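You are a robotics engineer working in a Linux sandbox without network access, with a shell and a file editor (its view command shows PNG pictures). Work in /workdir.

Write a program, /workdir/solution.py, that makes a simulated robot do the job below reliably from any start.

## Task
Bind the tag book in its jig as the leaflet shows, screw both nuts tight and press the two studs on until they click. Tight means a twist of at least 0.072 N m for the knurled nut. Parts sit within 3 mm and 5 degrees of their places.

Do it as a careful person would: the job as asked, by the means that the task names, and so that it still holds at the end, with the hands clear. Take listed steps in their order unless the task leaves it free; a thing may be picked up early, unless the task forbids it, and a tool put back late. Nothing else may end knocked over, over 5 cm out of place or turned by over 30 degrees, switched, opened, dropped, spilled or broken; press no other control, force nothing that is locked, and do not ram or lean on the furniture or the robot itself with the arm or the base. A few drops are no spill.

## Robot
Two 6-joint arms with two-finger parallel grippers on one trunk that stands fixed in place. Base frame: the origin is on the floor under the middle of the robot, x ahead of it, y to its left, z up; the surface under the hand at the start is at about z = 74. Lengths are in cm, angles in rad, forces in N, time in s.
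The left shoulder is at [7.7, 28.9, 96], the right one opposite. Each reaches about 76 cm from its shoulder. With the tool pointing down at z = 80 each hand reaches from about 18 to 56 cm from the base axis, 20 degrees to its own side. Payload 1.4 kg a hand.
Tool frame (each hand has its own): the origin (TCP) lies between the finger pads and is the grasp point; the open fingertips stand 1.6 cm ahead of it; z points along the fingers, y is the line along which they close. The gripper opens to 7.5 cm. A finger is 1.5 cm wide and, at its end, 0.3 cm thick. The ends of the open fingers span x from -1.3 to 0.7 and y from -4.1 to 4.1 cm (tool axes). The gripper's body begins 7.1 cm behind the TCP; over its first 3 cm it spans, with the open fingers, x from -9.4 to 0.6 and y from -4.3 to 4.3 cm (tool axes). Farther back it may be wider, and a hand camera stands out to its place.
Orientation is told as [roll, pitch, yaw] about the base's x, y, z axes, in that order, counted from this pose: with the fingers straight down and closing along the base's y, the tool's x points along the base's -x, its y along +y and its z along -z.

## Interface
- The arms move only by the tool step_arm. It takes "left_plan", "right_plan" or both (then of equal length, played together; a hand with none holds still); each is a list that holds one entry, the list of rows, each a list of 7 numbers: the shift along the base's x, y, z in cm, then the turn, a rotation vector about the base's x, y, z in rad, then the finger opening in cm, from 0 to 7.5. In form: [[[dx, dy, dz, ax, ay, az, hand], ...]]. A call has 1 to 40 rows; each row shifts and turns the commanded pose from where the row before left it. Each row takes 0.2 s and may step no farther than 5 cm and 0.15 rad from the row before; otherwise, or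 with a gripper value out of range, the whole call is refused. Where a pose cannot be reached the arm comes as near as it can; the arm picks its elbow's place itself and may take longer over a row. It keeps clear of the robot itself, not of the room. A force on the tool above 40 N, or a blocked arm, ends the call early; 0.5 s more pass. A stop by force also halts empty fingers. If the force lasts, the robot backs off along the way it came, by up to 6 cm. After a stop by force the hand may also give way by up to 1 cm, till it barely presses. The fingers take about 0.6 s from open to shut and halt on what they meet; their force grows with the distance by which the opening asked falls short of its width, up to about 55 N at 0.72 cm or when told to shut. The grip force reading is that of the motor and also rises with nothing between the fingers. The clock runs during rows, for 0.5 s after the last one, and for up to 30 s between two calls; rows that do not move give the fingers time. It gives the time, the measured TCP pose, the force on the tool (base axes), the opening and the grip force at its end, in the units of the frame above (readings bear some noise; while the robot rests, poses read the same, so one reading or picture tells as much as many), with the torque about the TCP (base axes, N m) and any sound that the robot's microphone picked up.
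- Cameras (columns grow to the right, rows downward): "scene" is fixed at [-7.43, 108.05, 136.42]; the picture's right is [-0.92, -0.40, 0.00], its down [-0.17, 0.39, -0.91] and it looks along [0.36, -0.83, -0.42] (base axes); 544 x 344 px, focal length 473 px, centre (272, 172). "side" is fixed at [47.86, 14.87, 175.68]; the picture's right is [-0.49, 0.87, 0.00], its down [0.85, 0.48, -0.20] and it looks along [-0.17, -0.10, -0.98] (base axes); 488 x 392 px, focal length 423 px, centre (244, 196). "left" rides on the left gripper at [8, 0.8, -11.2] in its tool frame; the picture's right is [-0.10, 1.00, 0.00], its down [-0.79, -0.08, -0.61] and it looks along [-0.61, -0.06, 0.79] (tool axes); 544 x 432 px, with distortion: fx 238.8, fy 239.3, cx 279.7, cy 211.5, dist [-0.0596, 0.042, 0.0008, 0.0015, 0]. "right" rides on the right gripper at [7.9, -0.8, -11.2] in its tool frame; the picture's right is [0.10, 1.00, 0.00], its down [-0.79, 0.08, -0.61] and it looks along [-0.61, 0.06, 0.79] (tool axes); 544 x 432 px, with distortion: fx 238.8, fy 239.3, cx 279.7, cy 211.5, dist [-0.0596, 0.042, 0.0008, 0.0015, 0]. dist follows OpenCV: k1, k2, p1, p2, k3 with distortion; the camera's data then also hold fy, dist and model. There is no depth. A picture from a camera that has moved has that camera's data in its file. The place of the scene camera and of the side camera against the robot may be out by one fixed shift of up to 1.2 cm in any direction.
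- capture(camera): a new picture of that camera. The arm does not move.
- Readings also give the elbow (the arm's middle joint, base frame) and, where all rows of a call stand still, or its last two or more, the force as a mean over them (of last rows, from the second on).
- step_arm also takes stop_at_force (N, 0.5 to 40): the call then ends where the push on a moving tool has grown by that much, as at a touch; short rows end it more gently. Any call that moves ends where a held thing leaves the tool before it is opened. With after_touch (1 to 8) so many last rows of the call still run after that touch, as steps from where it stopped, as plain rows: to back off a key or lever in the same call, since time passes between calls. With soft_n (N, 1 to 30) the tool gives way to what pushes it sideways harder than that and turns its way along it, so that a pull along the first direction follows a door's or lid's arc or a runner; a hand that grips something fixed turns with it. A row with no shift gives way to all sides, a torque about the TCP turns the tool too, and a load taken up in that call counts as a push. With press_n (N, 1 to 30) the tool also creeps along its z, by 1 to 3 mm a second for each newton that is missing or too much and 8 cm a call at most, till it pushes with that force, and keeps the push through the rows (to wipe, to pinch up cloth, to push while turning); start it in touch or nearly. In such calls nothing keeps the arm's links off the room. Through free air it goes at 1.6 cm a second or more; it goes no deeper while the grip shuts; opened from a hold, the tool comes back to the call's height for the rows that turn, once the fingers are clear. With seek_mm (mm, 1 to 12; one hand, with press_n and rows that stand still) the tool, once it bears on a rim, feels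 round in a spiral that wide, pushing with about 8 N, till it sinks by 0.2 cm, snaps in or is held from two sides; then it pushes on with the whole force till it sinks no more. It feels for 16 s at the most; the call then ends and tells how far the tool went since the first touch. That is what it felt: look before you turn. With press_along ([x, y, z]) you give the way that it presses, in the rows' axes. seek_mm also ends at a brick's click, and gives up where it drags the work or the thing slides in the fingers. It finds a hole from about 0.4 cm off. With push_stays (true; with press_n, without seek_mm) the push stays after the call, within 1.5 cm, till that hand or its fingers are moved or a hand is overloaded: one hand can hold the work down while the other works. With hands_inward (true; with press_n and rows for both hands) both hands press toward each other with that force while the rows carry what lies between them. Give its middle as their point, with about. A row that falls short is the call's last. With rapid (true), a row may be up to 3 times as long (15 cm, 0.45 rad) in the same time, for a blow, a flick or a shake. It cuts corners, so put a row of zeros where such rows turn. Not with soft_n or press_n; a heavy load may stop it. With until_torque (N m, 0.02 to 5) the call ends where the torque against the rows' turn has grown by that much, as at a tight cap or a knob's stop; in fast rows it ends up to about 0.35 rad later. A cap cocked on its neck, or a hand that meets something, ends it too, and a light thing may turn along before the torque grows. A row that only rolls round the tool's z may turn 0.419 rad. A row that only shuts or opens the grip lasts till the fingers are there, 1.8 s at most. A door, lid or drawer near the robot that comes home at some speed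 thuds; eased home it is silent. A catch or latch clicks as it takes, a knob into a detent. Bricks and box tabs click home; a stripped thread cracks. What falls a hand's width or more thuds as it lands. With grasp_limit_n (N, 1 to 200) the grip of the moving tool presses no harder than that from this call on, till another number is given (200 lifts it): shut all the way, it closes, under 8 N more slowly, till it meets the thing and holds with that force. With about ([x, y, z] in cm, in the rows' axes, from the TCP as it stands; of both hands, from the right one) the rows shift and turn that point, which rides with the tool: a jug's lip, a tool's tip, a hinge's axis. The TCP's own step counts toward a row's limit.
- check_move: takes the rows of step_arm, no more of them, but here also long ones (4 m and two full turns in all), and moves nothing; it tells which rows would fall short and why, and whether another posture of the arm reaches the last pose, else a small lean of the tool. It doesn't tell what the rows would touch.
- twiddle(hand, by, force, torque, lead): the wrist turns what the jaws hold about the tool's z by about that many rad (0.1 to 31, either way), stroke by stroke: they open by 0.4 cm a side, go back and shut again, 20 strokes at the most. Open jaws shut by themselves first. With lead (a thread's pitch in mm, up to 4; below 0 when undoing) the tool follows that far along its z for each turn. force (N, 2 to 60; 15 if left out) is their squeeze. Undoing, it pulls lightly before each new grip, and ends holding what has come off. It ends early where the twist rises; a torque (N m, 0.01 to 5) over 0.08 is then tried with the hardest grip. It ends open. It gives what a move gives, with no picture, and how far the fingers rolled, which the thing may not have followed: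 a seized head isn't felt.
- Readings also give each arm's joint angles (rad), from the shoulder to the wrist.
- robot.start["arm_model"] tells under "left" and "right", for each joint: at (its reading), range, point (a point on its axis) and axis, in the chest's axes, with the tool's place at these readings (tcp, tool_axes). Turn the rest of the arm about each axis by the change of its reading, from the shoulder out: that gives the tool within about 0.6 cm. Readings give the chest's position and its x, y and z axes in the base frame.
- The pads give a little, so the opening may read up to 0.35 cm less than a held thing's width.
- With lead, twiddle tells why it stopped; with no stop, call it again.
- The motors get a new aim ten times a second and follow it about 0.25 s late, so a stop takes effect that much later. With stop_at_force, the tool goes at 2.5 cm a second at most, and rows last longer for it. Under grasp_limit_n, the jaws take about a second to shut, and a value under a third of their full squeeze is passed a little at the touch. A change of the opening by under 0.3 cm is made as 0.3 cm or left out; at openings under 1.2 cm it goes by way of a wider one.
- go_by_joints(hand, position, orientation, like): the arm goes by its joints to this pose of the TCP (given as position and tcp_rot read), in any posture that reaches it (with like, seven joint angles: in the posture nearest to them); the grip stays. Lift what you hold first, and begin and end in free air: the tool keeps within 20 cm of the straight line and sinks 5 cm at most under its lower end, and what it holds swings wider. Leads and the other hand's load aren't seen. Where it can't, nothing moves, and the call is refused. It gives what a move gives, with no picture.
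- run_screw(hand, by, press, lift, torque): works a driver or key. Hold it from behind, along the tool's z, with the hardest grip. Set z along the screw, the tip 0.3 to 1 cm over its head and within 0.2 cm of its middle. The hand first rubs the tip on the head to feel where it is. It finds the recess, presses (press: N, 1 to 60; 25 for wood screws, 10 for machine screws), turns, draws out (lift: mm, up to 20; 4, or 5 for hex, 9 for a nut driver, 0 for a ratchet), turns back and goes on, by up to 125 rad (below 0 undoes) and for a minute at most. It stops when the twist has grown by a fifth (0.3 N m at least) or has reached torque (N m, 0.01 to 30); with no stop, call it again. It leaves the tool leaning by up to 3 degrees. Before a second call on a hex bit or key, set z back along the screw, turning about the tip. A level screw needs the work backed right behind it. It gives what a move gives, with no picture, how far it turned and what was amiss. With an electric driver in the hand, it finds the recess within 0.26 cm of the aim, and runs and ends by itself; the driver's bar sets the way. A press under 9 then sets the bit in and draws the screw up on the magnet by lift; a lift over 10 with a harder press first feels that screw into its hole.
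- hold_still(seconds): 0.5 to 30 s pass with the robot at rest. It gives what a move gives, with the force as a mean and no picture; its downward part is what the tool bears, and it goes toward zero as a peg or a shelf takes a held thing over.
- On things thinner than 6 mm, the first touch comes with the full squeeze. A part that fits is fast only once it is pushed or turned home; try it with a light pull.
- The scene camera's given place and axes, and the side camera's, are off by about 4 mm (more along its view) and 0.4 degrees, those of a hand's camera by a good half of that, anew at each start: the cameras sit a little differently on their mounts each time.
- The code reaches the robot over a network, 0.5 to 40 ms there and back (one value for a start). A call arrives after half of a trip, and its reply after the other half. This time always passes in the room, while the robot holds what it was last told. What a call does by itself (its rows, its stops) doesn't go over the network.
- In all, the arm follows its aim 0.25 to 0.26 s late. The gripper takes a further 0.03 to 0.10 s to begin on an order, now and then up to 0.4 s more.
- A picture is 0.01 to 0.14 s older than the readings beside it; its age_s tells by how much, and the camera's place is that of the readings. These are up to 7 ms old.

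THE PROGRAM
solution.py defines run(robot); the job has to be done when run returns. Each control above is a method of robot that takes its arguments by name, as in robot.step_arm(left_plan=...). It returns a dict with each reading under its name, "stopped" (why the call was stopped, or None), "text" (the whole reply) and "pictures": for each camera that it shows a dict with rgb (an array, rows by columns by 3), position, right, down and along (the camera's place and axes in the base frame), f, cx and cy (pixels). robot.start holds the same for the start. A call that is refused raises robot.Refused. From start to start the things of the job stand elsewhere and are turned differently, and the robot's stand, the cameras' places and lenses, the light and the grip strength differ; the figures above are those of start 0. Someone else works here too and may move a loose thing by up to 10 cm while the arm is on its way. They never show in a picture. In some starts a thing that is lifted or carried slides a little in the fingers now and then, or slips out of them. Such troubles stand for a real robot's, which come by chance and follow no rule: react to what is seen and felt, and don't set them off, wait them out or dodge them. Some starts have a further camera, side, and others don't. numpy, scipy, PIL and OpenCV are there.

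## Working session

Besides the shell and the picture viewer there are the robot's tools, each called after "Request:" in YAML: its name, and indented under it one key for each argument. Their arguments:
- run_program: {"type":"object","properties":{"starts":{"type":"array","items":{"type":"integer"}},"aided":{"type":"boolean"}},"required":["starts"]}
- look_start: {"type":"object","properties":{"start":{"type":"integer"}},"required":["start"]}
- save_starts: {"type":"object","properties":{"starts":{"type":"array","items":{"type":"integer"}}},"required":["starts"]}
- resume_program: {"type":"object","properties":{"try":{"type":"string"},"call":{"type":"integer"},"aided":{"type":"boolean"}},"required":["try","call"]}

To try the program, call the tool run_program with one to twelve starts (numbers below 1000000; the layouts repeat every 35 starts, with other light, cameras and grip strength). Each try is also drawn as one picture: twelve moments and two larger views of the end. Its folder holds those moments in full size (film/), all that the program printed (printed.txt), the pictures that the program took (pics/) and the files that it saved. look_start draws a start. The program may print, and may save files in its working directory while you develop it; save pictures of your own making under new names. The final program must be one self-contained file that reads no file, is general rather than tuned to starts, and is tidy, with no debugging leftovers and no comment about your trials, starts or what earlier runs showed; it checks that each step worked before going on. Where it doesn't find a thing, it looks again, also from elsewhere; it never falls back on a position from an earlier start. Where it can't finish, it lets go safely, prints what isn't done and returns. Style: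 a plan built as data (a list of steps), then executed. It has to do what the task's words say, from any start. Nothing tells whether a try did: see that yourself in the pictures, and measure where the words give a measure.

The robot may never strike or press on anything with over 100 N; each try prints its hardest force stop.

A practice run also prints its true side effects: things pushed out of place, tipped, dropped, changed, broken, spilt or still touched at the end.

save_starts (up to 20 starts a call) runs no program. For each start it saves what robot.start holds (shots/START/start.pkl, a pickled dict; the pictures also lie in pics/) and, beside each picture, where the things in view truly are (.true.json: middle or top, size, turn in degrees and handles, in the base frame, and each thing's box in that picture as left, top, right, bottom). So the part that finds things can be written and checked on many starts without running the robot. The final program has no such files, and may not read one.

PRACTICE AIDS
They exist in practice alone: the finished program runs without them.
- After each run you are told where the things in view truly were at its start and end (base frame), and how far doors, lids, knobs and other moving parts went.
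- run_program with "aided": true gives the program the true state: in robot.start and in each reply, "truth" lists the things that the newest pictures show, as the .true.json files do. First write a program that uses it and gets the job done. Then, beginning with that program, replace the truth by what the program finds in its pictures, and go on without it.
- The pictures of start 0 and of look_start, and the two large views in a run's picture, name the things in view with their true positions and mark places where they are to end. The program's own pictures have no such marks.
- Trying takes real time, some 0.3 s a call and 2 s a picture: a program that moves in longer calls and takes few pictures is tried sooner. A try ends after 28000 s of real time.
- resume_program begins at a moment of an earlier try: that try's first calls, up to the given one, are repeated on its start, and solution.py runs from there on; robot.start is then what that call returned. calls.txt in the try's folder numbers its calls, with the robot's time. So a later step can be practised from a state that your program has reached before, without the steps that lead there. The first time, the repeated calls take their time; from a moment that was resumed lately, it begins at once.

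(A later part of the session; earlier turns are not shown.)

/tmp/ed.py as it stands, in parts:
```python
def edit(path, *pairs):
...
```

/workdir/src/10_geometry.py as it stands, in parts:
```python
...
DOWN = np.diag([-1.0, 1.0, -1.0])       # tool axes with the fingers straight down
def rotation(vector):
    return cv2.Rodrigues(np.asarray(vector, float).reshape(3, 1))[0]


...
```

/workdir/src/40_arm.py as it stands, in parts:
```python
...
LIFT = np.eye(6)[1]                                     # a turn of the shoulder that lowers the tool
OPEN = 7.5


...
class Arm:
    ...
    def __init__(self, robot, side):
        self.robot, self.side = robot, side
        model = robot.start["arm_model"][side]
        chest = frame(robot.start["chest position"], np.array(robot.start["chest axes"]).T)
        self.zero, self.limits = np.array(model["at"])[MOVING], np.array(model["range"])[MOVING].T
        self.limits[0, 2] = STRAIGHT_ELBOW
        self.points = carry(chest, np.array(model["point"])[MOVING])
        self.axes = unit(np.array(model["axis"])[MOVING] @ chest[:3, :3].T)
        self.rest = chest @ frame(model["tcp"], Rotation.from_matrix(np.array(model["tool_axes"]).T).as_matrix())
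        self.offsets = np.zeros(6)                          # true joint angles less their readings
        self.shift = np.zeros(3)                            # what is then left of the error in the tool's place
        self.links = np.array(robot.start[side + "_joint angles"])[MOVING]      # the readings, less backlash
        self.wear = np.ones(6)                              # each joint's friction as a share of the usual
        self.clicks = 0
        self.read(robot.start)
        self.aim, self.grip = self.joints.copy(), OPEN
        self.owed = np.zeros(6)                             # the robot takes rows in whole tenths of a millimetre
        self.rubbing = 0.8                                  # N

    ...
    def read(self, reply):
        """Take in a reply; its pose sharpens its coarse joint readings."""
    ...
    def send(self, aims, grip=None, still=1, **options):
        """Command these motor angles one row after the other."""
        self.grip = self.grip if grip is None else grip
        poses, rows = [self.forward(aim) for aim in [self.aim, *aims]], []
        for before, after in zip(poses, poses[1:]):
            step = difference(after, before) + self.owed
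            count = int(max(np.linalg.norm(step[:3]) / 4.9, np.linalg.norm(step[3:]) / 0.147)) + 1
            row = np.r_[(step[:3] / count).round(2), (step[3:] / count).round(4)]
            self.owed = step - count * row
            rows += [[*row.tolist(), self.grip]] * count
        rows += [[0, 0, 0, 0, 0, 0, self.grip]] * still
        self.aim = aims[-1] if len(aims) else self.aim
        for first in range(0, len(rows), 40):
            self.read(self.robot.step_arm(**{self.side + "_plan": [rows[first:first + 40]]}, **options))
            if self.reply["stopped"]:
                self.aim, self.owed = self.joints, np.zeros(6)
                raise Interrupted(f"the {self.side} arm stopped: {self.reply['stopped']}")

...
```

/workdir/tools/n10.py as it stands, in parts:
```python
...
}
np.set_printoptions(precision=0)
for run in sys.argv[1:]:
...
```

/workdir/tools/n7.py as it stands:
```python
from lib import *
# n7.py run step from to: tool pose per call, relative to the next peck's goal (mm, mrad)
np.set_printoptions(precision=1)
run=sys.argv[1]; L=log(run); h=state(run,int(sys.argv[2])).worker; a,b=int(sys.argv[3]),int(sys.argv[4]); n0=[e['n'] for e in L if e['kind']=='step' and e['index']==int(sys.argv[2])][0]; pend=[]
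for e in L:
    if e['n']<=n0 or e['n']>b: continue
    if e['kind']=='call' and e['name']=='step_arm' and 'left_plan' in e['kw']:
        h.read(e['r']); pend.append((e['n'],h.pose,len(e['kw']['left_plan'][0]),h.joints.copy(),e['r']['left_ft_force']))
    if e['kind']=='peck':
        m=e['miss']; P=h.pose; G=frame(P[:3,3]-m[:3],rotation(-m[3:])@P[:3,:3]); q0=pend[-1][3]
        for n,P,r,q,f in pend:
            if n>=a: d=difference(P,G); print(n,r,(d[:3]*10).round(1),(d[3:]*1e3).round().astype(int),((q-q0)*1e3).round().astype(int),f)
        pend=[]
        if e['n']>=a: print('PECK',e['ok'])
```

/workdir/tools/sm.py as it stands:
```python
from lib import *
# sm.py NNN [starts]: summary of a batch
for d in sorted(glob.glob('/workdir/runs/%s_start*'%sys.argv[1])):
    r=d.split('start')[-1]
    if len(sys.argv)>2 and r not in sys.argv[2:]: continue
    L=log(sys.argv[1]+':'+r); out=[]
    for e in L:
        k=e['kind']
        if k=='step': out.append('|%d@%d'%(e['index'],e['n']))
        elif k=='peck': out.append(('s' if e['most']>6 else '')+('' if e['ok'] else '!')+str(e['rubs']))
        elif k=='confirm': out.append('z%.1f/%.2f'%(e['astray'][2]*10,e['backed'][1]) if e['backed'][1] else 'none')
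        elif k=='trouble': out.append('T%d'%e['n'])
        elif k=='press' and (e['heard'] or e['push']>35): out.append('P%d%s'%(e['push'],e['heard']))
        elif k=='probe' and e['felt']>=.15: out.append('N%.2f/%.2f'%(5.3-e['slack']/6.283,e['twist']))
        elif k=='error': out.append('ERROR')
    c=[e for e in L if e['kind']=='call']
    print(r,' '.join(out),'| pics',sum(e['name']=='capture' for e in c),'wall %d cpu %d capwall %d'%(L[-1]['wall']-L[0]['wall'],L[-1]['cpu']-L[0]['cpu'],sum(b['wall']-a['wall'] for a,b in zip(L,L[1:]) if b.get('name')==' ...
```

```bash
cd /workdir/tools; python3 - <<'E'
s=open('n10.py').read()
a=s.index("H={"); b=s.index("np.set_print")
s=s[:a]+'''def eul(w,o): return Rotation.from_euler(o,Rotation.from_rotvec(w).as_euler(o,degrees=True).round(2),degrees=True).as_matrix()
H={'plain':(lambda w,R:rotation(w)@R,lambda R:R),
 'deg':(lambda w,R:rotation(np.radians(np.degrees(w).round(2)))@R,lambda R:R),
 'xyz':(lambda w,R:eul(w,'xyz')@R,lambda R:R),
 'absdeg':(lambda w,R:Rotation.from_euler('xyz',Rotation.from_matrix(rotation(w)@R@DOWN.T).as_euler('xyz',degrees=True).round(2),degrees=True).as_matrix()@DOWN,lambda R:R),
}
'''+s[b:]
open('n10.py','w').write(s)
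E
python3 n10.py 029:48 029:54 029:62
```

```text
029:48 17 last [ 11. -17.   7.]
  plain     rms 7.2 [-0. -0. -0.]
  deg       rms 3.9 [  6. -17.   6.]
  xyz       rms 5.0 [10. -4.  7.]
  absdeg    rms 7.8 [-4. -2. -2.]
029:54 33 last [-19.  -7.  -9.]
  plain     rms 6.4 [-0. -0. -0.]
  deg       rms 3.4 [-17.  -5.  -9.]
  xyz       rms 8.1 [ 4. 17. -8.]
  absdeg    rms 6.7 [-0.  3. -3.]
029:62 24 last [ 3. -4.  4.]
  plain     rms 2.8 [-0. -0. -0.]
  deg       rms 2.4 [ 5. -3.  6.]
  xyz       rms 4.3 [-3.  9. -5.]
  absdeg    rms 3.6 [7. 2. 9.]
```

```bash
cd /workdir/tools; python3 - <<'E'
from ed import edit
edit('../src/40_arm.py',
("            row = np.r_[(step[:3] / count).round(2), (step[3:] / count).round(4)]\n","            row = (step / count / GRAIN).round() * GRAIN\n"),
("        self.owed = np.zeros(6)                             # the robot takes rows in whole tenths of a millimetre\n","        self.owed = np.zeros(6)                             # what rounding has left out of the rows so far\n"),
("OPEN = 7.5\n","GRAIN = 0.01 * np.r_[1, 1, 1, np.radians([1, 1, 1])]    # the robot rounds each row to this\nOPEN = 7.5\n"))
E
cat ed.py; grep -n GRAIN ../src/40_arm.py; cat ev.py; python3 ev.py 029:62 561 760 fit,probe,peck,trouble,confirm | cut -c1-230 | head -70
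```

```text
def edit(path, *pairs):
    path='/workdir/src/'+path if '/' not in path else path
    s=open(path).read()
    for old,new in pairs:
        if isinstance(old,tuple):
            a=s.index(old[0]); b=s.index(old[1],a+1) if old[1] else len(s); s=s[:a]+new+s[b:]
        else:
            assert s.count(old)==1,(s.count(old),old); s=s.replace(old,new)
    open(path,'w').write(s)
16:GRAIN = 0.01 * np.r_[1, 1, 1, np.radians([1, 1, 1])]    # the robot rounds each row to this
117:            row = (step / count / GRAIN).round() * GRAIN
from lib import *
# ev.py run [from to] : events of a run
L=log(sys.argv[1]); a,b=(map(int,sys.argv[2:4]) if len(sys.argv)>3 else (0,1e9)); kinds=sys.argv[4].split(',') if len(sys.argv)>4 else None
np.set_printoptions(precision=1)
U=np.array([10,10,10,1e3,1e3,1e3])
for e in L:
    k=e['kind']
    if not a<=e['n']<=b or (kinds and k not in kinds): continue
    if k=='step': print('==',e['n'],e['text'])
    elif k=='fit' and ('search' not in e['by'] or (kinds and 'search' in kinds and e['backed']>.45)): print(' ',e['n'],e['by'][-1][:10],e.get('what',e['shape']),'%.2f/%d'%(e['backed'],e['count']),'%.2f'%e['alike'] if 'alike' in e else '',(e['camera']@e['pose'])[:3,3].round(2).tolist(),(twist_of(inverse(e['guess'])@e['pose'])*U).round().astype(int).tolist())
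    elif k=='peck': print(' ',e['n'],'PECK',e['what'],e['ok'],'calls',e['calls'],'rubs',e['rubs'],(e['miss']*U).round(1))
    elif k=='confirm': print(' ',e['n'],'CONFIRM',e['name'],(e['astray']*U).round(1),np.round(e['backed'],2).tolist())
    elif k=='adjust': print(' ',e['n'],'adjust',e['side'],'%.2f'%e['misfit'],(e['offsets']*1e3).round(),e['jig'][:3,3].round(2).tolist())
    elif k=='probe': print(' ',e['n'],'probe %.2f felt %.2f slack %.2f yaw %.1f'%(e['twist'],e['felt'],e['slack']/6.283,e['yaw']),(e['miss']*U).round().astype(int).tolist(),(e['lag']*1e3).round().astype(int).tolist(),[(t[1],t[2],t[3]) for t in e['truth'] or []])
    elif k=='call' and (e['r'].get('stopped') or e['r'].get('heard')): print(' ',e['n'],'STOP',e['r'].get('stopped'),e['r'].get('heard'))
    elif k in('press','error','trouble'): print(' ',e['n'],k,{a:str(b)[-200:] for a,b in e.items() if a not in('kind','n')})
  561 inspect JIG 0.93/111  [51.95, -3.85, 75.55] [0, -1, 2, -1, -9, 3]
  561 inspect NUT 0.80/49  [53.97, -3.75, 80.47] [1, 2, 1, 0, 0, 0]
  561 inspect NUT 0.80/49  [53.96, -3.74, 80.48] [1, 2, -2, 0, 0, 0]
  561 inspect NUT 0.15/9  [53.84, -3.76, 80.89] [0, 1, -1, 0, 0, 0]
  561 CONFIRM nut [ 1.   1.8  0.9 -0.1  0.1  0. ] [0.92, 0.8]
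  566 fit_loose nut 0.93/56 1.00 [58.56, -30.16, 74.46] [4, 1, -1, 0, 0, 0]
  573 take_hold NUT 0.97/58  [58.52, -30.17, 74.59] [1, 0, 0, 0, 0, 0]
  576 check_load NUT 0.88/21  [58.47, -30.18, 83.49] [1, 0, 0, 0, 0, 0]
  587 fit_loose nut 0.93/56 1.00 [39.74, -10.9, 74.05] [3, -6, 0, 0, 0, 0]
  601 take_hold NUT 0.92/55  [39.8, -11.02, 74.11] [2, 0, 0, 0, 0, 0]
  608 take_hold NUT 0.90/54  [39.81, -11.01, 74.1] [0, 0, 0, 0, 0, 0]
  611 check_load NUT 0.92/22  [39.83, -11.05, 83.46] [0, 0, 0, 0, 0, 0]
  614 check_load NUT 1.00/23  [49.75, -3.68, 81.53] [0, 0, 0, 0, 0, 0]
  614 line_up COVER 0.85/242  [52.08, -3.82, 80.06] [2, 0, 0, 5, 54, 12]
  616 check_load NUT 1.00/24  [50.22, -3.85, 81.85] [0, 0, 0, 0, 0, 0]
  616 line_up COVER 0.87/252  [51.89, -3.73, 80.14] [-2, 1, 1, 3, 12, 6]
  627 PECK nut False calls 11 rubs 0 [-0.7 -0.  -2.1 -6.1 12.6 -5.8]
  629 check_load NUT 0.81/21  [49.75, -3.8, 81.67] [0, 0, 0, 0, 0, 0]
  629 line_up COVER 0.88/249  [51.98, -3.81, 80.23] [1, -1, 1, 0, -7, -2]
  639 PECK nut True calls 10 rubs 0 [-1.9  1.1 -5.9 -6.1 13.6 -2.3]
  641 probe 0.08 felt 0.00 slack 5.05 yaw -1.7 [-1, 2, -1, 11, 14, 3] [-2, 21, 32, -8, 5, -11] [([54.0, -3.8, 81.1], 64.0, 1), ([50.2, -3.7, 81.6], -111.0, 1), ([51.9, -9.1, 78.5], -91.0, 1)]
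  647 probe 0.08 felt 0.00 slack 4.71 yaw -1.7 [-2, 1, -1, 7, 10, 2] [-5, 34, 3, 16, 6, -14] [([53.9, -3.8, 81.1], 63.0, 1), ([50.1, -3.7, 81.6], 131.0, 1), ([51.8, -9.0, 78.5], -92.0, 1)]
  653 probe 0.03 felt 0.00 slack 4.38 yaw -1.7 [-1, 2, -1, 13, 13, 3] [-4, 22, 27, -3, 3, -12] [([54.0, -3.8, 81.1], 63.0, 2), ([50.2, -3.7, 81.6], 12.0, 2), ([51.8, -9.0, 78.4], -92.0, 2)]
  659 probe 0.09 felt 0.00 slack 4.05 yaw -1.7 [-2, 2, -3, 15, 22, 2] [-4, 11, 41, -15, 6, -12] [([53.9, -3.8, 81.0], 63.0, 2), ([50.1, -3.7, 81.6], -109.0, 2), ([51.7, -9.0, 78.4], -92.0, 2)]
  665 probe 0.11 felt 0.00 slack 3.71 yaw -1.7 [-2, 1, -1, 10, 19, 3] [-4, 22, 29, -7, 8, -15] [([53.9, -3.8, 81.1], 63.0, 2), ([50.1, -3.7, 81.5], 133.0, 2), ([51.7, -9.0, 78.4], -92.0, 2)]
  671 probe 0.09 felt 0.00 slack 3.38 yaw -1.7 [-2, 2, -1, 12, 12, 5] [-4, 35, 3, 12, 2, -15] [([53.8, -3.8, 81.1], 63.0, 2), ([50.1, -3.7, 81.5], 14.0, 2), ([51.7, -9.0, 78.5], -92.0, 2)]
  677 probe 0.06 felt 0.00 slack 3.05 yaw -1.7 [-2, 2, -2, 12, 17, 1] [-4, 21, 25, -4, 6, -12] [([53.9, -3.8, 81.1], 63.0, 2), ([50.1, -3.7, 81.5], -108.0, 2), ([51.7, -9.0, 78.4], -92.0, 2)]
  683 probe 0.08 felt 0.00 slack 2.71 yaw -1.7 [-2, 1, -2, 6, 17, 1] [-4, 28, 13, 6, 11, -12] [([53.8, -3.8, 81.1], 63.0, 2), ([50.1, -3.7, 81.5], 134.0, 2), ([51.7, -9.0, 78.5], -92.0, 2)]
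  689 probe 0.07 felt 0.00 slack 2.38 yaw -1.7 [-2, 1, -1, 6, 18, 4] [-4, 28, 14, 5, 11, -15] [([53.8, -3.8, 81.1], 63.0, 2), ([50.0, -3.7, 81.4], 15.0, 2), ([51.7, -9.0, 78.5], -92.0, 2)]
  695 probe 0.06 felt 0.00 slack 2.05 yaw -1.7 [-2, 2, -2, 8, 19, 0] [-3, 23, 22, -2, 11, -11] [([53.8, -3.8, 81.1], 63.0, 2), ([50.0, -3.7, 81.4], -107.0, 2), ([51.6, -9.0, 78.5], -92.0, 2)]
  701 probe 0.12 felt 0.00 slack 1.71 yaw -1.7 [-2, 2, -2, 11, 15, 6] [-4, 31, 7, 11, 5, -17] [([53.8, -3.8, 81.1], 63.0, 2), ([50.1, -3.7, 81.4], 137.0, 2), ([51.7, -9.1, 78.4], -92.0, 2)]
  707 probe 0.08 felt 0.00 slack 1.38 yaw -1.7 [-2, 2, -2, 12, 21, 8] [-3, 22, 24, -2, 7, -19] [([53.8, -3.8, 81.1], 63.0, 2), ([50.1, -3.7, 81.3], 18.0, 2), ([51.7, -9.1, 78.5], -92.0, 2)]
  713 probe 0.08 felt 0.00 slack 1.05 yaw -1.7 [-2, 1, -2, 7, 20, 5] [-4, 24, 20, 1, 11, -17] [([53.8, -3.8, 81.1], 63.0, 2), ([50.0, -3.7, 81.3], -103.0, 2), ([51.6, -9.1, 78.4], -92.0, 2)]
  719 probe 0.13 felt 0.00 slack 0.71 yaw -1.7 [-2, 1, -1, 8, 15, 3] [-5, 33, 4, 11, 8, -15] [([53.8, -3.8, 81.1], 63.0, 2), ([50.0, -3.7, 81.3], 139.0, 2), ([51.6, -9.1, 78.4], -92.0, 2)]
  725 probe 0.06 felt 0.00 slack 0.38 yaw -1.7 [-2, 1, -2, 8, 21, 3] [-3, 21, 27, -5, 11, -14] [([53.8, -3.8, 81.1], 63.0, 2), ([50.0, -3.7, 81.3], 20.0, 2), ([51.6, -9.1, 78.4], -92.0, 2)]
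  731 probe 0.04 felt 0.00 slack 0.05 yaw -1.7 [-2, 2, -2, 13, 20, 7] [-4, 25, 19, 0, 6, -18] [([53.8, -3.8, 81.1], 63.0, 2), ([50.0, -3.7, 81.2], -100.0, 2), ([51.6, -9.1, 78.4], -92.0, 2)]
  736 probe 0.08 felt 0.00 slack 0.00 yaw 0.1 [-1, 0, 1, -14, 8, 1] [0, -7, 12, 21, -16, -16] []
  737 probe 0.10 felt 0.00 slack -0.03 yaw -0.1 [0, 0, 1, -16, 9, 5] [0, -9, 16, 24, -12, -21] []
  738 probe 0.15 felt 0.04 slack -0.06 yaw -0.3 [0, 0, 0, -16, 9, 8] [0, -10, 17, 28, -9, -24] []
  739 probe 0.18 felt 0.11 slack -0.10 yaw -0.5 [0, 0, 0, -12, 16, 9] [0, -17, 31, 16, -5, -26] []
  741 probe 0.16 felt 0.15 slack -0.13 yaw -0.7 [-1, 0, -1, -10, 18, 2] [0, 39, -2, 47, 4, -20] [([53.8, -3.8, 81.0], 63.0, 3), ([50.0, -3.7, 81.2], -162.0, 3), ([51.6, -9.1, 78.4], -92.0, 3)]
  745 inspect JIG 0.86/221  [52.04, -3.97, 75.43] [1, -1, -1, -3, 10, 0]
  745 inspect NUT 0.81/47  [50.11, -3.98, 80.49] [0, 0, 3, 0, 0, 0]
  745 inspect NUT 0.83/48  [50.1, -3.97, 80.5] [0, 0, 0, 0, 0, 0]
  745 inspect NUT 0.83/48  [50.1, -3.97, 80.5] [0, 0, -3, 0, 0, 0]
  745 CONFIRM nut [ 0.1 -0.3  2.6 -0.   0.  -0. ] [0.86, 0.81]
  748 fit_loose rose stud 0.98/40 1.00 [57.93, 19.48, 74.56] [6, 2, 0, 0, 0, 0]
  759 take_hold ROSE 0.83/34  [58.0, 19.46, 74.58] [1, 0, 0, 0, 0, 0]
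```

```bash
cd /workdir/tools; python3 ev.py 029:62 395 561 fit,probe,peck,trouble,confirm | cut -c1-200 | awk 'NR<22 || NR>26' | head -50; ls ../runs/029_start62/film; ls ../runs/029_start62/pics | wc -l
```

```text
  396 PECK front cover True calls 4 rubs 0 [ 0.4  0.  -2.6 -1.1  0.2 -0.9]
  400 inspect JIG 0.95/209  [51.95, -3.78, 75.37] [0, 0, 2, -3, 4, -3]
  400 inspect COVER 0.95/286  [52.0, -3.72, 79.95] [1, 1, 1, -2, -5, 1]
  400 inspect COVER 0.95/286  [52.0, -3.72, 79.95] [1, 1, -2, -2, -5, 1]
  400 inspect COVER 0.57/168  [51.93, -3.76, 80.21] [0, 0, -3, 11, -5, 4]
  400 CONFIRM front cover [ 0.7  0.5  0.8 -2.1 -4.8  0.7] [0.95, 0.95]
  403 fit_loose nut 0.84/51 1.00 [58.73, 12.88, 74.48] [1, 0, -1, 0, 0, 0]
  413 take_hold NUT 0.81/48  [58.81, 12.85, 74.58] [3, 0, 0, 0, 0, 0]
  416 check_load NUT 0.91/21  [58.84, 12.92, 83.69] [0, 0, 0, 0, 0, 0]
  419 check_load NUT 0.83/20  [53.6, -3.68, 81.22] [0, 0, 0, 0, 0, 0]
  419 line_up COVER 0.90/275  [51.98, -3.79, 79.9] [1, 0, 0, 0, -4, 9]
  424 PECK nut True calls 5 rubs 0 [ 0.1 -0.1 -4.1 -7.2  2.7  4.9]
  426 probe 0.08 felt 0.00 slack 5.09 yaw -1.5 [-1, 0, -2, 1, 0, 10] [-7, 53, -36, 68, 2, -24] [([53.9, -3.6, 81.4], -144.0, 0), ([52.0, -9.0, 78.3], -90.0, 0)]
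  432 probe 0.03 felt 0.00 slack 4.81 yaw -1.5 [0, 1, -1, 6, 3, 7] [-6, 42, -7, 40, 2, -17] [([54.0, -3.7, 81.4], 116.0, 1), ([52.1, -9.0, 78.3], -90.0, 1)]
  438 probe 0.06 felt 0.00 slack 4.53 yaw -1.5 [0, 1, -3, 8, 2, 4] [-6, 39, -6, 41, 1, -14] [([54.0, -3.7, 81.3], 17.0, 1), ([52.0, -9.0, 78.3], -90.0, 1)]
  444 probe 0.01 felt 0.00 slack 4.26 yaw -1.5 [-1, 1, -1, 4, 2, 8] [-5, 48, -21, 51, 2, -19] [([54.0, -3.7, 81.3], -82.0, 0), ([52.0, -9.0, 78.3], -90.0, 0)]
  450 probe -0.02 felt 0.00 slack 3.98 yaw -1.5 [-1, 1, -2, 7, -3, 3] [-7, 50, -25, 53, -1, -13] [([54.0, -3.7, 81.3], 178.0, 0), ([52.0, -9.0, 78.2], -90.0, 0)]
  456 probe 0.01 felt 0.00 slack 3.70 yaw -1.5 [-1, 0, -1, 5, -2, 1] [-7, 45, -15, 48, 2, -12] [([54.0, -3.7, 81.3], 78.0, 0), ([52.0, -9.0, 78.2], -90.0, 0)]
  462 probe 0.06 felt 0.00 slack 3.42 yaw -1.5 [-1, 0, -1, 5, -4, 2] [-8, 52, -28, 56, 0, -14] [([53.9, -3.7, 81.2], -22.0, 0), ([52.0, -9.0, 78.2], -90.0, 0)]
  469 probe 0.03 felt 0.00 slack 3.15 yaw -1.5 [0, 1, -1, 7, 2, -1] [-6, 38, 1, 33, 4, -8] [([54.0, -3.7, 81.2], -121.0, 0), ([52.1, -9.0, 78.3], -90.0, 0)]
  475 probe 0.03 felt 0.00 slack 2.87 yaw -1.5 [-1, 0, -2, 7, -3, 3] [-7, 49, -24, 53, 0, -13] [([53.9, -3.7, 81.2], 140.0, 0), ([52.0, -9.0, 78.2], -90.0, 0)]
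  511 probe 0.03 felt 0.00 slack 1.20 yaw -1.5 [0, 0, -1, 8, 4, -2] [-7, 32, 14, 24, 4, -9] [([54.0, -3.7, 81.1], -99.0, 0), ([52.0, -9.0, 78.3], -90.0, 0)]
  517 probe -0.02 felt 0.00 slack 0.92 yaw -1.5 [0, -1, -2, 6, 7, -7] [-7, 22, 29, 15, 8, -5] [([53.9, -3.7, 81.1], 161.0, 1), ([52.0, -9.0, 78.3], -90.0, 1)]
  523 probe 0.02 felt 0.00 slack 0.65 yaw -1.5 [-1, 0, -2, 8, 0, -1] [-7, 37, 0, 35, 1, -9] [([54.0, -3.7, 81.0], 61.0, 0), ([52.0, -9.0, 78.2], -90.0, 0)]
  529 probe -0.02 felt 0.00 slack 0.37 yaw -1.5 [0, 1, -2, 10, 1, -5] [-5, 35, 6, 27, 2, -3] [([54.0, -3.7, 81.0], -38.0, 0), ([52.1, -9.0, 78.2], -90.0, 0)]
  535 probe 0.05 felt 0.00 slack 0.09 yaw -1.5 [0, 0, -1, 9, 0, -3] [-7, 36, 4, 31, 2, -7] [([54.0, -3.7, 81.0], -138.0, 0), ([52.0, -9.0, 78.2], -90.0, 0)]
  540 probe 0.02 felt 0.00 slack 0.00 yaw -0.3 [0, 0, 1, -4, 6, -3] [-3, -14, 27, 27, -16, -12] []
  541 probe 0.05 felt 0.00 slack -0.03 yaw -0.5 [-1, 0, 1, -3, 2, -7] [-3, -11, 20, 36, -10, -7] []
  542 probe 0.08 felt 0.00 slack -0.06 yaw -0.7 [-1, 0, 0, 0, 3, -8] [-4, 43, -4, 59, -7, -6] []
  543 probe 0.03 felt 0.00 slack -0.10 yaw -0.9 [0, 0, 0, 2, 4, -5] [-4, 40, 0, 53, -3, -7] []
  544 probe -0.00 felt 0.00 slack -0.13 yaw -1.1 [-1, 0, 0, 6, 4, -3] [-6, 39, 4, 43, -3, -8] []
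  545 probe 0.05 felt 0.00 slack -0.16 yaw -1.3 [-1, 0, 0, 8, 1, -1] [-7, 42, -3, 41, -2, -8] []
  547 probe 0.03 felt 0.00 slack -0.19 yaw -1.5 [-1, 1, -1, 12, 5, -3] [-7, 31, 19, 16, 2, -6] [([53.9, -3.7, 81.0], 122.0, 0), ([52.0, -9.0, 78.2], -90.0, 0)]
  552 probe -0.00 felt 0.00 slack -0.22 yaw 0.1 [-1, 0, 1, -7, 7, -3] [-2, -9, 16, 25, -23, -12] []
  553 probe 0.06 felt 0.00 slack -0.25 yaw -0.1 [-1, 0, 1, -14, 7, -4] [0, -7, 11, 38, -11, -13] []
  554 probe 0.15 felt 0.04 slack -0.28 yaw -0.3 [-1, 1, 1, -13, 12, 1] [1, -11, 21, 31, -6, -18] []
  555 probe 0.18 felt 0.11 slack -0.32 yaw -0.5 [-1, 1, 1, -12, 15, 6] [0, -14, 27, 27, -4, -23] []
  557 probe 0.17 felt 0.17 slack -0.35 yaw -0.7 [-1, 1, -1, -10, 15, 2] [2, 42, -4, 55, 4, -18] [([54.0, -3.7, 81.0], 65.0, 3), ([52.0, -9.0, 78.4], -90.0, 3)]
  561 inspect JIG 0.93/111  [51.95, -3.85, 75.55] [0, -1, 2, -1, -9, 3]
  561 inspect NUT 0.80/49  [53.97, -3.75, 80.47] [1, 2, 1, 0, 0, 0]
  561 inspect NUT 0.80/49  [53.96, -3.74, 80.48] [1, 2, -2, 0, 0, 0]
  561 inspect NUT 0.15/9  [53.84, -3.76, 80.89] [0, 1, -1, 0, 0, 0]
  561 CONFIRM nut [ 1.   1.8  0.9 -0.1  0.1  0. ] [0.92, 0.8]
00_0s.png
01_55s.png
02_101s.png
03_164s.png
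04_255s.png
05_399s.png
06_644s.png
07_798s.png
08_988s.png
09_1217s.png
10_1501s.png
11_1780s.png
314
```

```bash
cd /workdir/tools; cat n1.py; python3 n1.py 3 029:48 029:54 029:62 029:79 | cut -c1-200; python3 ev.py 029:62 860 920 press,peck,trouble | cut -c1-160
```

```text
from lib import *
np.set_printoptions(precision=1)
# per line_up of a round part: error of the estimated offset of the part from the post (along sight, across, up), mm
for run in sys.argv[2:]:
    L=log(run); step=0; caps={e['n']:e for e in L if e['kind']=='call' and e['name']=='capture'}; out=[]; last=None; most=int(sys.argv[1])
    for e in L:
        if e['kind']=='step': step=e['index']; cnt=0
        if step<9: continue
        if e['kind']=='fit' and e['by'][-1]=='check_load': held=e['backed']
        if e['kind']=='fit' and e['shape'] in('COVER','BOOK') and e['by'][-1]=='line_up':
            C=e['camera']@e['pose']; N=e['camera']@e['others'][-1][1]; nm={9:'knurled nut',10:'knurled nut',11:'red rose stud',12:'blue jewel stud'}[step]
            loc=np.array({9:[1.9,0,.9],10:[-1.9,0,.9],11:[0,-5,.9],12:[0,-9.2,.9]}[step])
            T=caps[e['n']]['r'].get('truth',[]); n=[t for t in T if t['name']==nm]; c=[t for t in T if t['name']=='teal front cover']
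            s=unit((N[:3,3]-e['camera'][:3,3])*[1,1,0]); A=np.array([s,np.cross(Z,s),Z]); est=A@(N[:3,3]-carry(C,loc))*10; true=np.zeros(3)*np.nan
            if n and c:
                n=max(n,key=lambda t:t['centre'][2]); c=c[0]; y=np.radians((c['yaw']+45)%90-45); post=carry(upright(c['centre'],y),(loc+[0,5.3,-.45]))
                true=A@(np.array(n['centre'])-n['size'][2]/2*Z-post)*10
            last=(e['n'],est-true,e['backed'],held,np.degrees(np.arccos(-unit(N[:3,3]-e['camera'][:3,3])[2])),(N[:2,2]*1e3).round(),A)
        if e['kind']=='peck' and e['most']==0 and last:
            cnt+=1
            if cnt<=most or e['ok']: print(run,step,last[0],'err',last[1],'cover %.2f part %.2f ang %d'%last[2:5],last[5],e['ok'],(last[6]@e['miss'][:3]*10),(e['miss'][3:5]*1e3).round())
029:48 9 453 err [ 0.1 -0.4 -1.1] cover 0.78 part 1.00 ang 45 [6. 5.] False [-0.1 -0.5 -1.3] [-3. 13.]
029:48 9 462 err [-0.3 -0.2  0.2] cover 0.81 part 0.91 ang 45 [-4.  8.] True [-1.1  0.6 -5.5] [ 3. 19.]
029:48 10 587 err [ 0.6  0.9 -0.6] cover 0.90 part 0.95 ang 43 [13.  5.] True [ 0.2 -0.1 -4.9] [-6. 14.]
029:48 11 721 err [-0.5  0.  -0.9] cover 0.82 part 0.71 ang 42 [ 16. -14.] True [-0.  -0.3 -4.1] [25. 30.]
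029:48 12 822 err [-2.7  0.2  3.3] cover 0.78 part 0.91 ang 44 [ 18. -24.] False [-0.9 -0.1 -2.2] [22. -9.]
029:48 12 832 err [-4.7  0.1  4.4] cover 0.82 part 0.77 ang 43 [ 24. -43.] False [1.6 0.3 3.2] [ 53. -17.]
029:48 12 842 err [-4.  -0.6  3.5] cover 0.81 part 0.96 ang 42 [ 53. -30.] False [1.2 0.1 2. ] [54. 27.]
029:48 12 905 err [-2.8 -1.3  1.3] cover 0.84 part 0.76 ang 42 [ 71. -24.] True [ 0.2 -0.4 -4.3] [28. 31.]
029:54 9 585 err [-0.   0.3 -0.1] cover 0.70 part 0.92 ang 44 [ 5. -8.] True [ 0.5 -0.1 -3.5] [16. 10.]
029:54 10 713 err [-0.6  0.3  0.9] cover 0.81 part 0.88 ang 44 [ 9. -9.] True [-0.6 -0.1 -2.8] [ 2. 21.]
029:54 11 856 err [-0.6  0.3  0.2] cover 0.84 part 0.74 ang 44 [  1. -21.] True [-1.1  0.8 -3.9] [19. 13.]
029:54 12 916 err [-2.4  0.9  2.6] cover 0.79 part 0.95 ang 45 [-41.   3.] False [0.6 1.  2.1] [-19. -26.]
029:54 12 924 err [-0.1  0.6  1.4] cover 0.80 part 0.93 ang 46 [-46.   3.] False [-1.   3.9 -0.1] [ 19. -27.]
029:54 12 940 err [-1.2  0.4  1.1] cover 0.83 part 0.84 ang 43 [-14. -27.] False [0.5 1.7 0.5] [26. -3.]
029:62 9 419 err [ 2.3  0.3 -0.9] cover 0.90 part 0.83 ang 69 [ 3. -5.] True [ 0.1 -0.  -4.1] [-7.  3.]
029:62 10 616 err [ 2.8 -0.2 -1.9] cover 0.87 part 1.00 ang 61 [44.  2.] False [-0.7 -0.2 -2.1] [-6. 13.]
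029:62 10 629 err [-0.9  0.4 -0.5] cover 0.88 part 0.81 ang 61 [61.  4.] True [-2.1  0.8 -5.9] [-6. 14.]
029:62 11 765 err [-0.7  0.4  0.3] cover 0.87 part 0.78 ang 64 [5. 9.] False [ 0.3 -0.5 -1.1] [ -3. -43.]
029:62 11 770 err [-1.3  0.1  1.3] cover 0.86 part 0.83 ang 65 [-7. 11.] False [-0.7 -0.4 -2.2] [ -7. -49.]
029:62 11 776 err [-3.9  0.1  2.4] cover 0.86 part 0.83 ang 65 [-12.  16.] False [-0.5 -0.5 -0.7] [-18. -61.]
029:62 11 902 err [-2.9  0.7  0.4] cover 0.86 part 0.92 ang 63 [ 38. -60.] True [-3.  -0.9 -4.9] [57. -5.]
029:79 9 409 err [-12.3   5.5   4. ] cover 0.53 part 0.85 ang 73 [31.  6.] True [-2.   0.5 -6.4] [10. 17.]
  870 PECK rose stud False calls 10 rubs 0 [ -1.1  -0.3  -0.5 -55.6 -55.8  -3.2]
  871 trouble {'wall': '1798350280.8883173', 'cpu': '39.60563227', 'text': 'the rose stud does not go on'}
  909 PECK rose stud True calls 7 rubs 0 [-2.8  1.4 -4.9 57.4 -5.4 -4.9]
  910 press {'wall': '1798350353.2452087', 'cpu': '40.792807578', 'push': '6', 'heard': 'None', 'miss': '[-0.3  0.2 -0.   0.1 -0.  -0. ]'}
  911 press {'wall': '1798350356.8065367', 'cpu': '40.796960018', 'push': '9', 'heard': 'None', 'miss': '[-0.3  0.2 -0.1  0.1  0.  -0. ]'}
  912 press {'wall': '1798350360.1579323', 'cpu': '40.801223991', 'push': '12', 'heard': 'None', 'miss': '[-0.5  0.3 -0.3  0.1  0.  -0. ]'}
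  913 trouble {'wall': '1798350365.3814096', 'cpu': '40.806548794', 'text': 'the left arm stopped: stopped in row 4 (left hand): the arm was blocked; the comman
```

```bash
cd /workdir; ls old exp tools runs | tr '\n' ' ' | cut -c1-2500; echo; grep -n "set_on\|peck(" old/*/60_job.py | cut -c1-200; cd tools; python3 ev.py 029:62 760 790 fit,peck | cut -c1-150; python3 n7.py 029:62 11 765 777 | cut -c1-200
```

```text
exp: base.py dev.py e30.py e31.py e32.py e33.py p1.py p2.py x1.py x10.py x11.py x12.py x13.py x2.py x3.py x4.py x5.py x6.py x7.py x8.py x9.py  old: exp_proto src023 src024 src_proto  runs: 003_start2 004_start0 005_start0 006_start0 006_start10 006_start11 007_start0 008_start0 009_start0 010_start0 011_start0 012_start0 013_start0 014_start0 015_start0 016_start0 017_start0 018_start0 019_start0 020_start0 021_start0 022_start0 022_start3 023_start0 023_start16 023_start18 023_start19 023_start2 023_start3 023_start32 023_start6 024_start19 024_start2 024_start35 024_start36 024_start38 024_start44 024_start46 024_start51 024_start53 024_start6 024_start60 024_start67 025_start35 026_start2 026_start35 027_start35 028_start35 029_start39 029_start45 029_start48 029_start54 029_start62 029_start79 030_start0  tools: a1.py a2.py a3.py a4.py b1.py b2.py b3.py b4.py bundle.py c1.py col.py col2.py d1.py d2.py d3.py d4.py d5.py d6.py d7.py d8.py e1.pkl e1.py e2.py ed.py ev.py f1.py f2.py f3.pkl f3.py g0.py g1.pkl g1.py g2.pkl g2.py j1.py k1.py k2.py k3.py k4.py kin.py lib.py ls.py m1.py m2.pkl m2.py m3.py mock.py mont.py n1.py n10.py n2.py n3.py n4.py n5.py n6.py n7.py n8.py n9.py p1.py plot.py r2.py r3.py r4.py r5.py reach.py s1.py sf.py short.py sm.py sn.py tr.py tv.py 

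old/src023/60_job.py:150:    def set_on(self, base, pose, others, place, rubs):
old/src023/60_job.py:163:            if hand.peck(goal, 0.25, rubs, count * rubs):
old/src023/60_job.py:230:                hand.jig = self.set_on(JIG, hand.jig, self.book(hand), frame(POST_TOP * Z), 4)
old/src023/60_job.py:232:            hand.engaged = hand.pose[2, 3] < goal[2, 3] - 0.3 or hand.peck(goal, 0.25, 12)
old/src023/60_job.py:275:            position = carry(self.set_on(COVER, cover, self.trimmings(), place, 0), [x, 0, SHEET])
old/src023/60_job.py:323:            cover = self.set_on(COVER, cover, self.trimmings(), upright([0, y, PIN_TOP], yaw), 0)
old/src024/60_job.py:164:    def set_on(self, base, pose, others, place, rubs):
old/src024/60_job.py:177:            if hand.peck(goal, 0.25, rubs, count * rubs):
old/src024/60_job.py:247:                hand.jig = self.set_on(JIG, hand.jig, self.book(hand), frame(POST_TOP * Z), 3)
old/src024/60_job.py:249:            hand.engaged = hand.pose[2, 3] < goal[2, 3] - 0.3 or hand.peck(goal, 0.25, 12)
old/src024/60_job.py:292:            position = carry(self.set_on(COVER, cover, self.trimmings(), place, 0), [x, 0, SHEET])
old/src024/60_job.py:340:            cover = self.set_on(COVER, cover, self.trimmings(), upright([0, y, PIN_TOP], yaw), 0)
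  762 check_load ROSE 0.83/19  [57.99, 19.54, 83.46] [0, 1, 0, 0, 0, 0]
  765 check_load ROSE 0.78/18  [51.79, -8.95, 81.36] [0, 0, 0, 0, 0, 0]
  765 line_up COVER 0.87/159  [51.9, -3.93, 80.03] [-1, 0, 1, 5, 47, -26]
  768 PECK rose stud False calls 3 rubs 0 [ -0.1  -0.6  -1.1  -3.4 -42.8   2.3]
  770 check_load ROSE 0.83/19  [51.85, -9.0, 81.62] [0, 0, 0, 0, 0, 0]
  770 line_up COVER 0.86/160  [51.9, -3.99, 80.19] [0, -1, 2, -1, 3, 2]
  774 PECK rose stud False calls 4 rubs 0 [ -0.7   0.2  -2.2  -6.7 -49.   -0.8]
  776 check_load ROSE 0.83/19  [51.78, -8.92, 81.73] [0, 0, 0, 0, 0, 0]
  776 line_up COVER 0.86/165  [51.91, -4.0, 80.19] [0, 0, 0, 0, 1, 2]
  780 PECK rose stud False calls 4 rubs 0 [ -0.7   0.   -0.7 -18.2 -60.8  -3.9]
  782 check_load ROSE 0.96/22  [51.94, -9.06, 81.36] [0, 0, 0, 0, 0, 0]
  782 line_up COVER 0.88/157  [51.9, -4.01, 80.19] [0, 0, 0, 1, -1, 1]
  786 PECK rose stud False calls 4 rubs 0 [ -0.5  -0.4  -0.6 -19.9 -59.1  -4.3]
  788 check_load ROSE 0.83/19  [51.95, -9.06, 81.88] [0, 0, 0, 0, 0, 0]
  788 line_up COVER 0.85/175  [51.92, -3.98, 80.21] [0, 0, 0, 0, 1, 2]
766 6 [ 0.5 -0.2  1.9] [ -5 -50   6] [  4 -10   9  -6   5   1] [-3.5, 2.7, 1.9]
767 7 [ 0.1 -0.8 -0.6] [ -5 -44   3] [ 1 -1  1 -2  0  1] [-7.4, 6.7, 1.9]
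768 4 [-0.1 -0.6 -1.1] [ -3 -43   2] [0 0 0 0 0 0] [-0.7, -0.1, 4.5]
PECK False
769 9 [-0.8  0.1  5. ] [-11 -53  -1] [  0 -15   1   8  -1   0] [9.8, -8.1, -1.9]
771 6 [ 0.6 -0.8  5.9] [-15 -60  -1] [  1 -16   1   0   1   0] [4.4, -3.1, -1.4]
772 6 [ 0.8 -0.9  6.2] [-15 -61   0] [  0 -16   0   0   2   0] [5.5, -4.8, -2.1]
773 10 [-0.6  0.2 -1.4] [ -8 -51   0] [ 1 -2  2 -2  1  1] [-8.9, 6.9, 2.0]
774 4 [-0.7  0.2 -2.2] [ -7 -49  -1] [0 0 0 0 0 0] [2.2, -1.4, 4.6]
PECK False
```

```bash
cd /workdir/tools; python3 sm.py 029 39 45 | cut -c1-420; python3 ev.py 029:39 130 330 fit,trouble,step | cut -c1-130 | head -60
```

```text
39 |0@0 |1@28 1 s0 z3.8/0.90 |2@77 0 s0 z1.8/0.95 |3@105 0 s0 z1.2/0.85 |4@139 T185 none T232 none T279 none T332 none T382 |5@382 | pics 87 wall 720 cpu 41 capwall 89 t0 7138
45 |0@0 |1@28 0 s0 z1.3/0.96 |2@76 1 s0 z1.7/0.93 |3@110 0 s0 z0.7/0.90 |4@136 T207 none T261 none T315 none T369 none T423 |5@423 | pics 128 wall 826 cpu 64 capwall 136 t0 7115
  139 inspect JIG 1.00/282  [57.14, 6.55, 75.3] [-1, 0, 0, 1, -1, -3]
  139 inspect SPACER 0.85/22  [57.09, 6.55, 76.92] [0, 0, 1, -2, -2, 0]
  139 inspect SPACER 0.85/22  [57.08, 6.55, 77.01] [-1, 0, -1, 1, -1, 0]
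  139 inspect SPACER 0.85/22  [57.09, 6.53, 77.15] [0, 0, -3, 7, 0, 0]
== 139 thread the cream page
  144 fit_loose cream page 0.99/162 1.00 [47.45, -15.21, 75.29] [0, 3, -1, 2, 10, 1]
  150 take_hold PAGE 0.89/167  [47.44, -15.16, 75.26] [0, 1, 0, -4, 1, 1]
  153 check_load PAGE 0.86/134  [47.35, -15.13, 84.01] [0, 0, 0, 1, 24, 1]
  164 fit_loose cream page 0.99/180 1.00 [45.07, 4.97, 73.8] [-1, -4, -2, -5, 0, -4]
  168 take_hold PAGE 0.97/157  [45.09, 4.94, 73.82] [0, 0, 0, 1, -3, 1]
  175 take_hold PAGE 0.98/156  [45.09, 4.92, 73.83] [0, 0, 0, 0, -1, -1]
  179 take_hold PAGE 0.97/154  [45.08, 4.95, 73.8] [0, 0, 0, 2, -1, 1]
  185 take_hold PAGE 0.99/163  [45.11, 4.94, 73.81] [0, 0, 0, -1, -1, 0]
  185 trouble {'wall': '1798347515.1482015', 'cpu': '23.458964514', 'text': 'the cream page is not between the fingers'}
  192 inspect JIG 0.99/244  [57.12, 6.57, 75.3] [0, 0, 0, 7, 2, 2]
  192 inspect PAGE 0.54/83  [57.15, 6.53, 77.55] [0, 0, 0, 18, -6, 0]
  192 inspect PAGE 0.58/93  [57.18, 6.48, 77.89] [1, -1, 0, 0, -7, 1]
  192 inspect PAGE 0.59/94  [57.17, 6.47, 77.91] [1, -1, -3, -8, 6, 2]
  192 inspect PAGE 0.59/93  [57.17, 6.47, 77.91] [1, -1, -6, -19, 8, 3]
  192 inspect PAGE 0.53/87  [57.21, 6.4, 78.44] [1, -1, -4, -32, -2, 4]
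  192 inspect PAGE 0.46/74  [57.26, 6.58, 79.07] [1, 0, 0, -8, 0, 2]
  192 inspect PAGE 0.56/94  [56.91, 6.55, 79.32] [-2, 0, -1, 19, -4, 1]
  192 inspect PAGE 0.49/81  [56.93, 6.56, 79.17] [-2, 0, -5, -39, 10, -5]
  192 inspect PAGE 0.30/49  [57.0, 6.52, 79.98] [-1, 0, 0, -6, 1, -7]
  192 inspect PAGE 0.30/49  [57.01, 6.48, 80.34] [-1, -1, 0, -1, 5, -1]
  192 inspect PAGE 0.35/57  [57.04, 6.57, 80.57] [-1, 0, 0, -16, -12, -2]
  192 inspect PAGE 0.39/71  [57.06, 6.44, 80.8] [0, -1, -1, -7, 0, -4]
  211 fit_loose cream page 0.98/166 1.00 [45.08, 4.94, 73.82] [1, -5, 0, -10, -1, 1]
  215 take_hold PAGE 0.98/157  [45.07, 4.91, 73.81] [0, 0, 0, 0, -2, 1]
  221 take_hold PAGE 0.99/163  [45.12, 4.96, 73.79] [1, 0, 0, 2, -2, 0]
  227 take_hold PAGE 0.99/157  [45.09, 4.93, 73.82] [0, 0, 0, -1, -1, 0]
  232 take_hold PAGE 0.97/160  [45.11, 4.95, 73.82] [0, 0, 0, 1, -2, 1]
  232 trouble {'wall': '1798347580.203089', 'cpu': '28.462203187', 'text': 'the cream page is not between the fingers'}
  239 inspect JIG 0.99/247  [57.11, 6.62, 75.25] [0, 0, -1, -4, 3, -1]
  239 inspect PAGE 0.54/89  [57.15, 6.52, 77.98] [0, -1, 4, 71, -8, -1]
  239 inspect PAGE 0.64/101  [57.14, 6.52, 77.87] [0, -1, 0, 1, -6, 4]
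  239 inspect PAGE 0.63/101  [57.13, 6.51, 77.91] [0, -1, -2, 4, -2, 5]
  239 inspect PAGE 0.64/103  [57.12, 6.5, 77.95] [0, -1, -5, -14, 20, 6]
  239 inspect PAGE 0.56/91  [57.15, 6.45, 78.27] [0, -2, -5, -46, 2, 8]
  239 inspect PAGE 0.50/79  [57.2, 6.63, 79.0] [1, 0, 0, -14, -17, 8]
  239 inspect PAGE 0.51/83  [57.23, 6.58, 79.41] [1, 0, 1, 32, -12, 5]
  239 inspect PAGE 0.48/79  [57.24, 6.55, 79.54] [1, 0, -1, 9, -12, 6]
  239 inspect PAGE 0.45/75  [57.24, 6.52, 79.72] [1, -1, -2, -13, 9, 8]
  239 inspect PAGE 0.44/74  [57.27, 6.46, 80.12] [2, -1, -1, 2, -4, 7]
  239 inspect PAGE 0.40/73  [57.0, 6.56, 80.64] [-1, 0, 1, -10, 3, 1]
  239 inspect PAGE 0.43/79  [57.01, 6.53, 80.75] [-1, -1, -1, 2, -1, 2]
  258 fit_loose cream page 0.98/179 1.00 [45.11, 4.98, 73.79] [0, -2, -4, -10, 3, 0]
  263 take_hold PAGE 0.99/157  [45.11, 4.93, 73.8] [0, 0, 0, 1, -3, -1]
  270 take_hold PAGE 0.97/155  [45.1, 4.95, 73.8] [0, 0, 0, 0, 0, 1]
  275 take_hold PAGE 0.98/158  [45.09, 4.94, 73.82] [0, 0, 0, 0, -2, 0]
  279 take_hold PAGE 0.97/155  [45.08, 4.93, 73.82] [0, 0, 0, 1, -2, -1]
  279 trouble {'wall': '1798347650.7287083', 'cpu': '33.184198381', 'text': 'the cream page is not between the fingers'}
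  286 inspect JIG 1.00/278  [57.15, 6.6, 75.23] [0, 0, 0, 0, -1, 1]
  286 inspect PAGE 0.56/91  [57.17, 6.49, 77.94] [0, -1, 4, 20, -3, 5]
  286 inspect PAGE 0.62/98  [57.17, 6.49, 77.93] [0, -1, 1, 5, 5, 5]
  286 inspect PAGE 0.64/103  [57.17, 6.48, 77.96] [0, -1, -2, 6, 7, 4]
  286 inspect PAGE 0.63/102  [57.17, 6.48, 78.0] [0, -1, -4, 10, 12, 4]
  286 inspect PAGE 0.54/87  [57.15, 6.44, 78.06] [0, -1, -7, -68, 14, -7]
  286 inspect PAGE 0.56/89  [57.25, 6.61, 79.06] [1, 0, 0, -6, -9, 6]
  286 inspect PAGE 0.52/83  [57.25, 6.6, 79.12] [1, 0, -2, 1, -9, 5]
```

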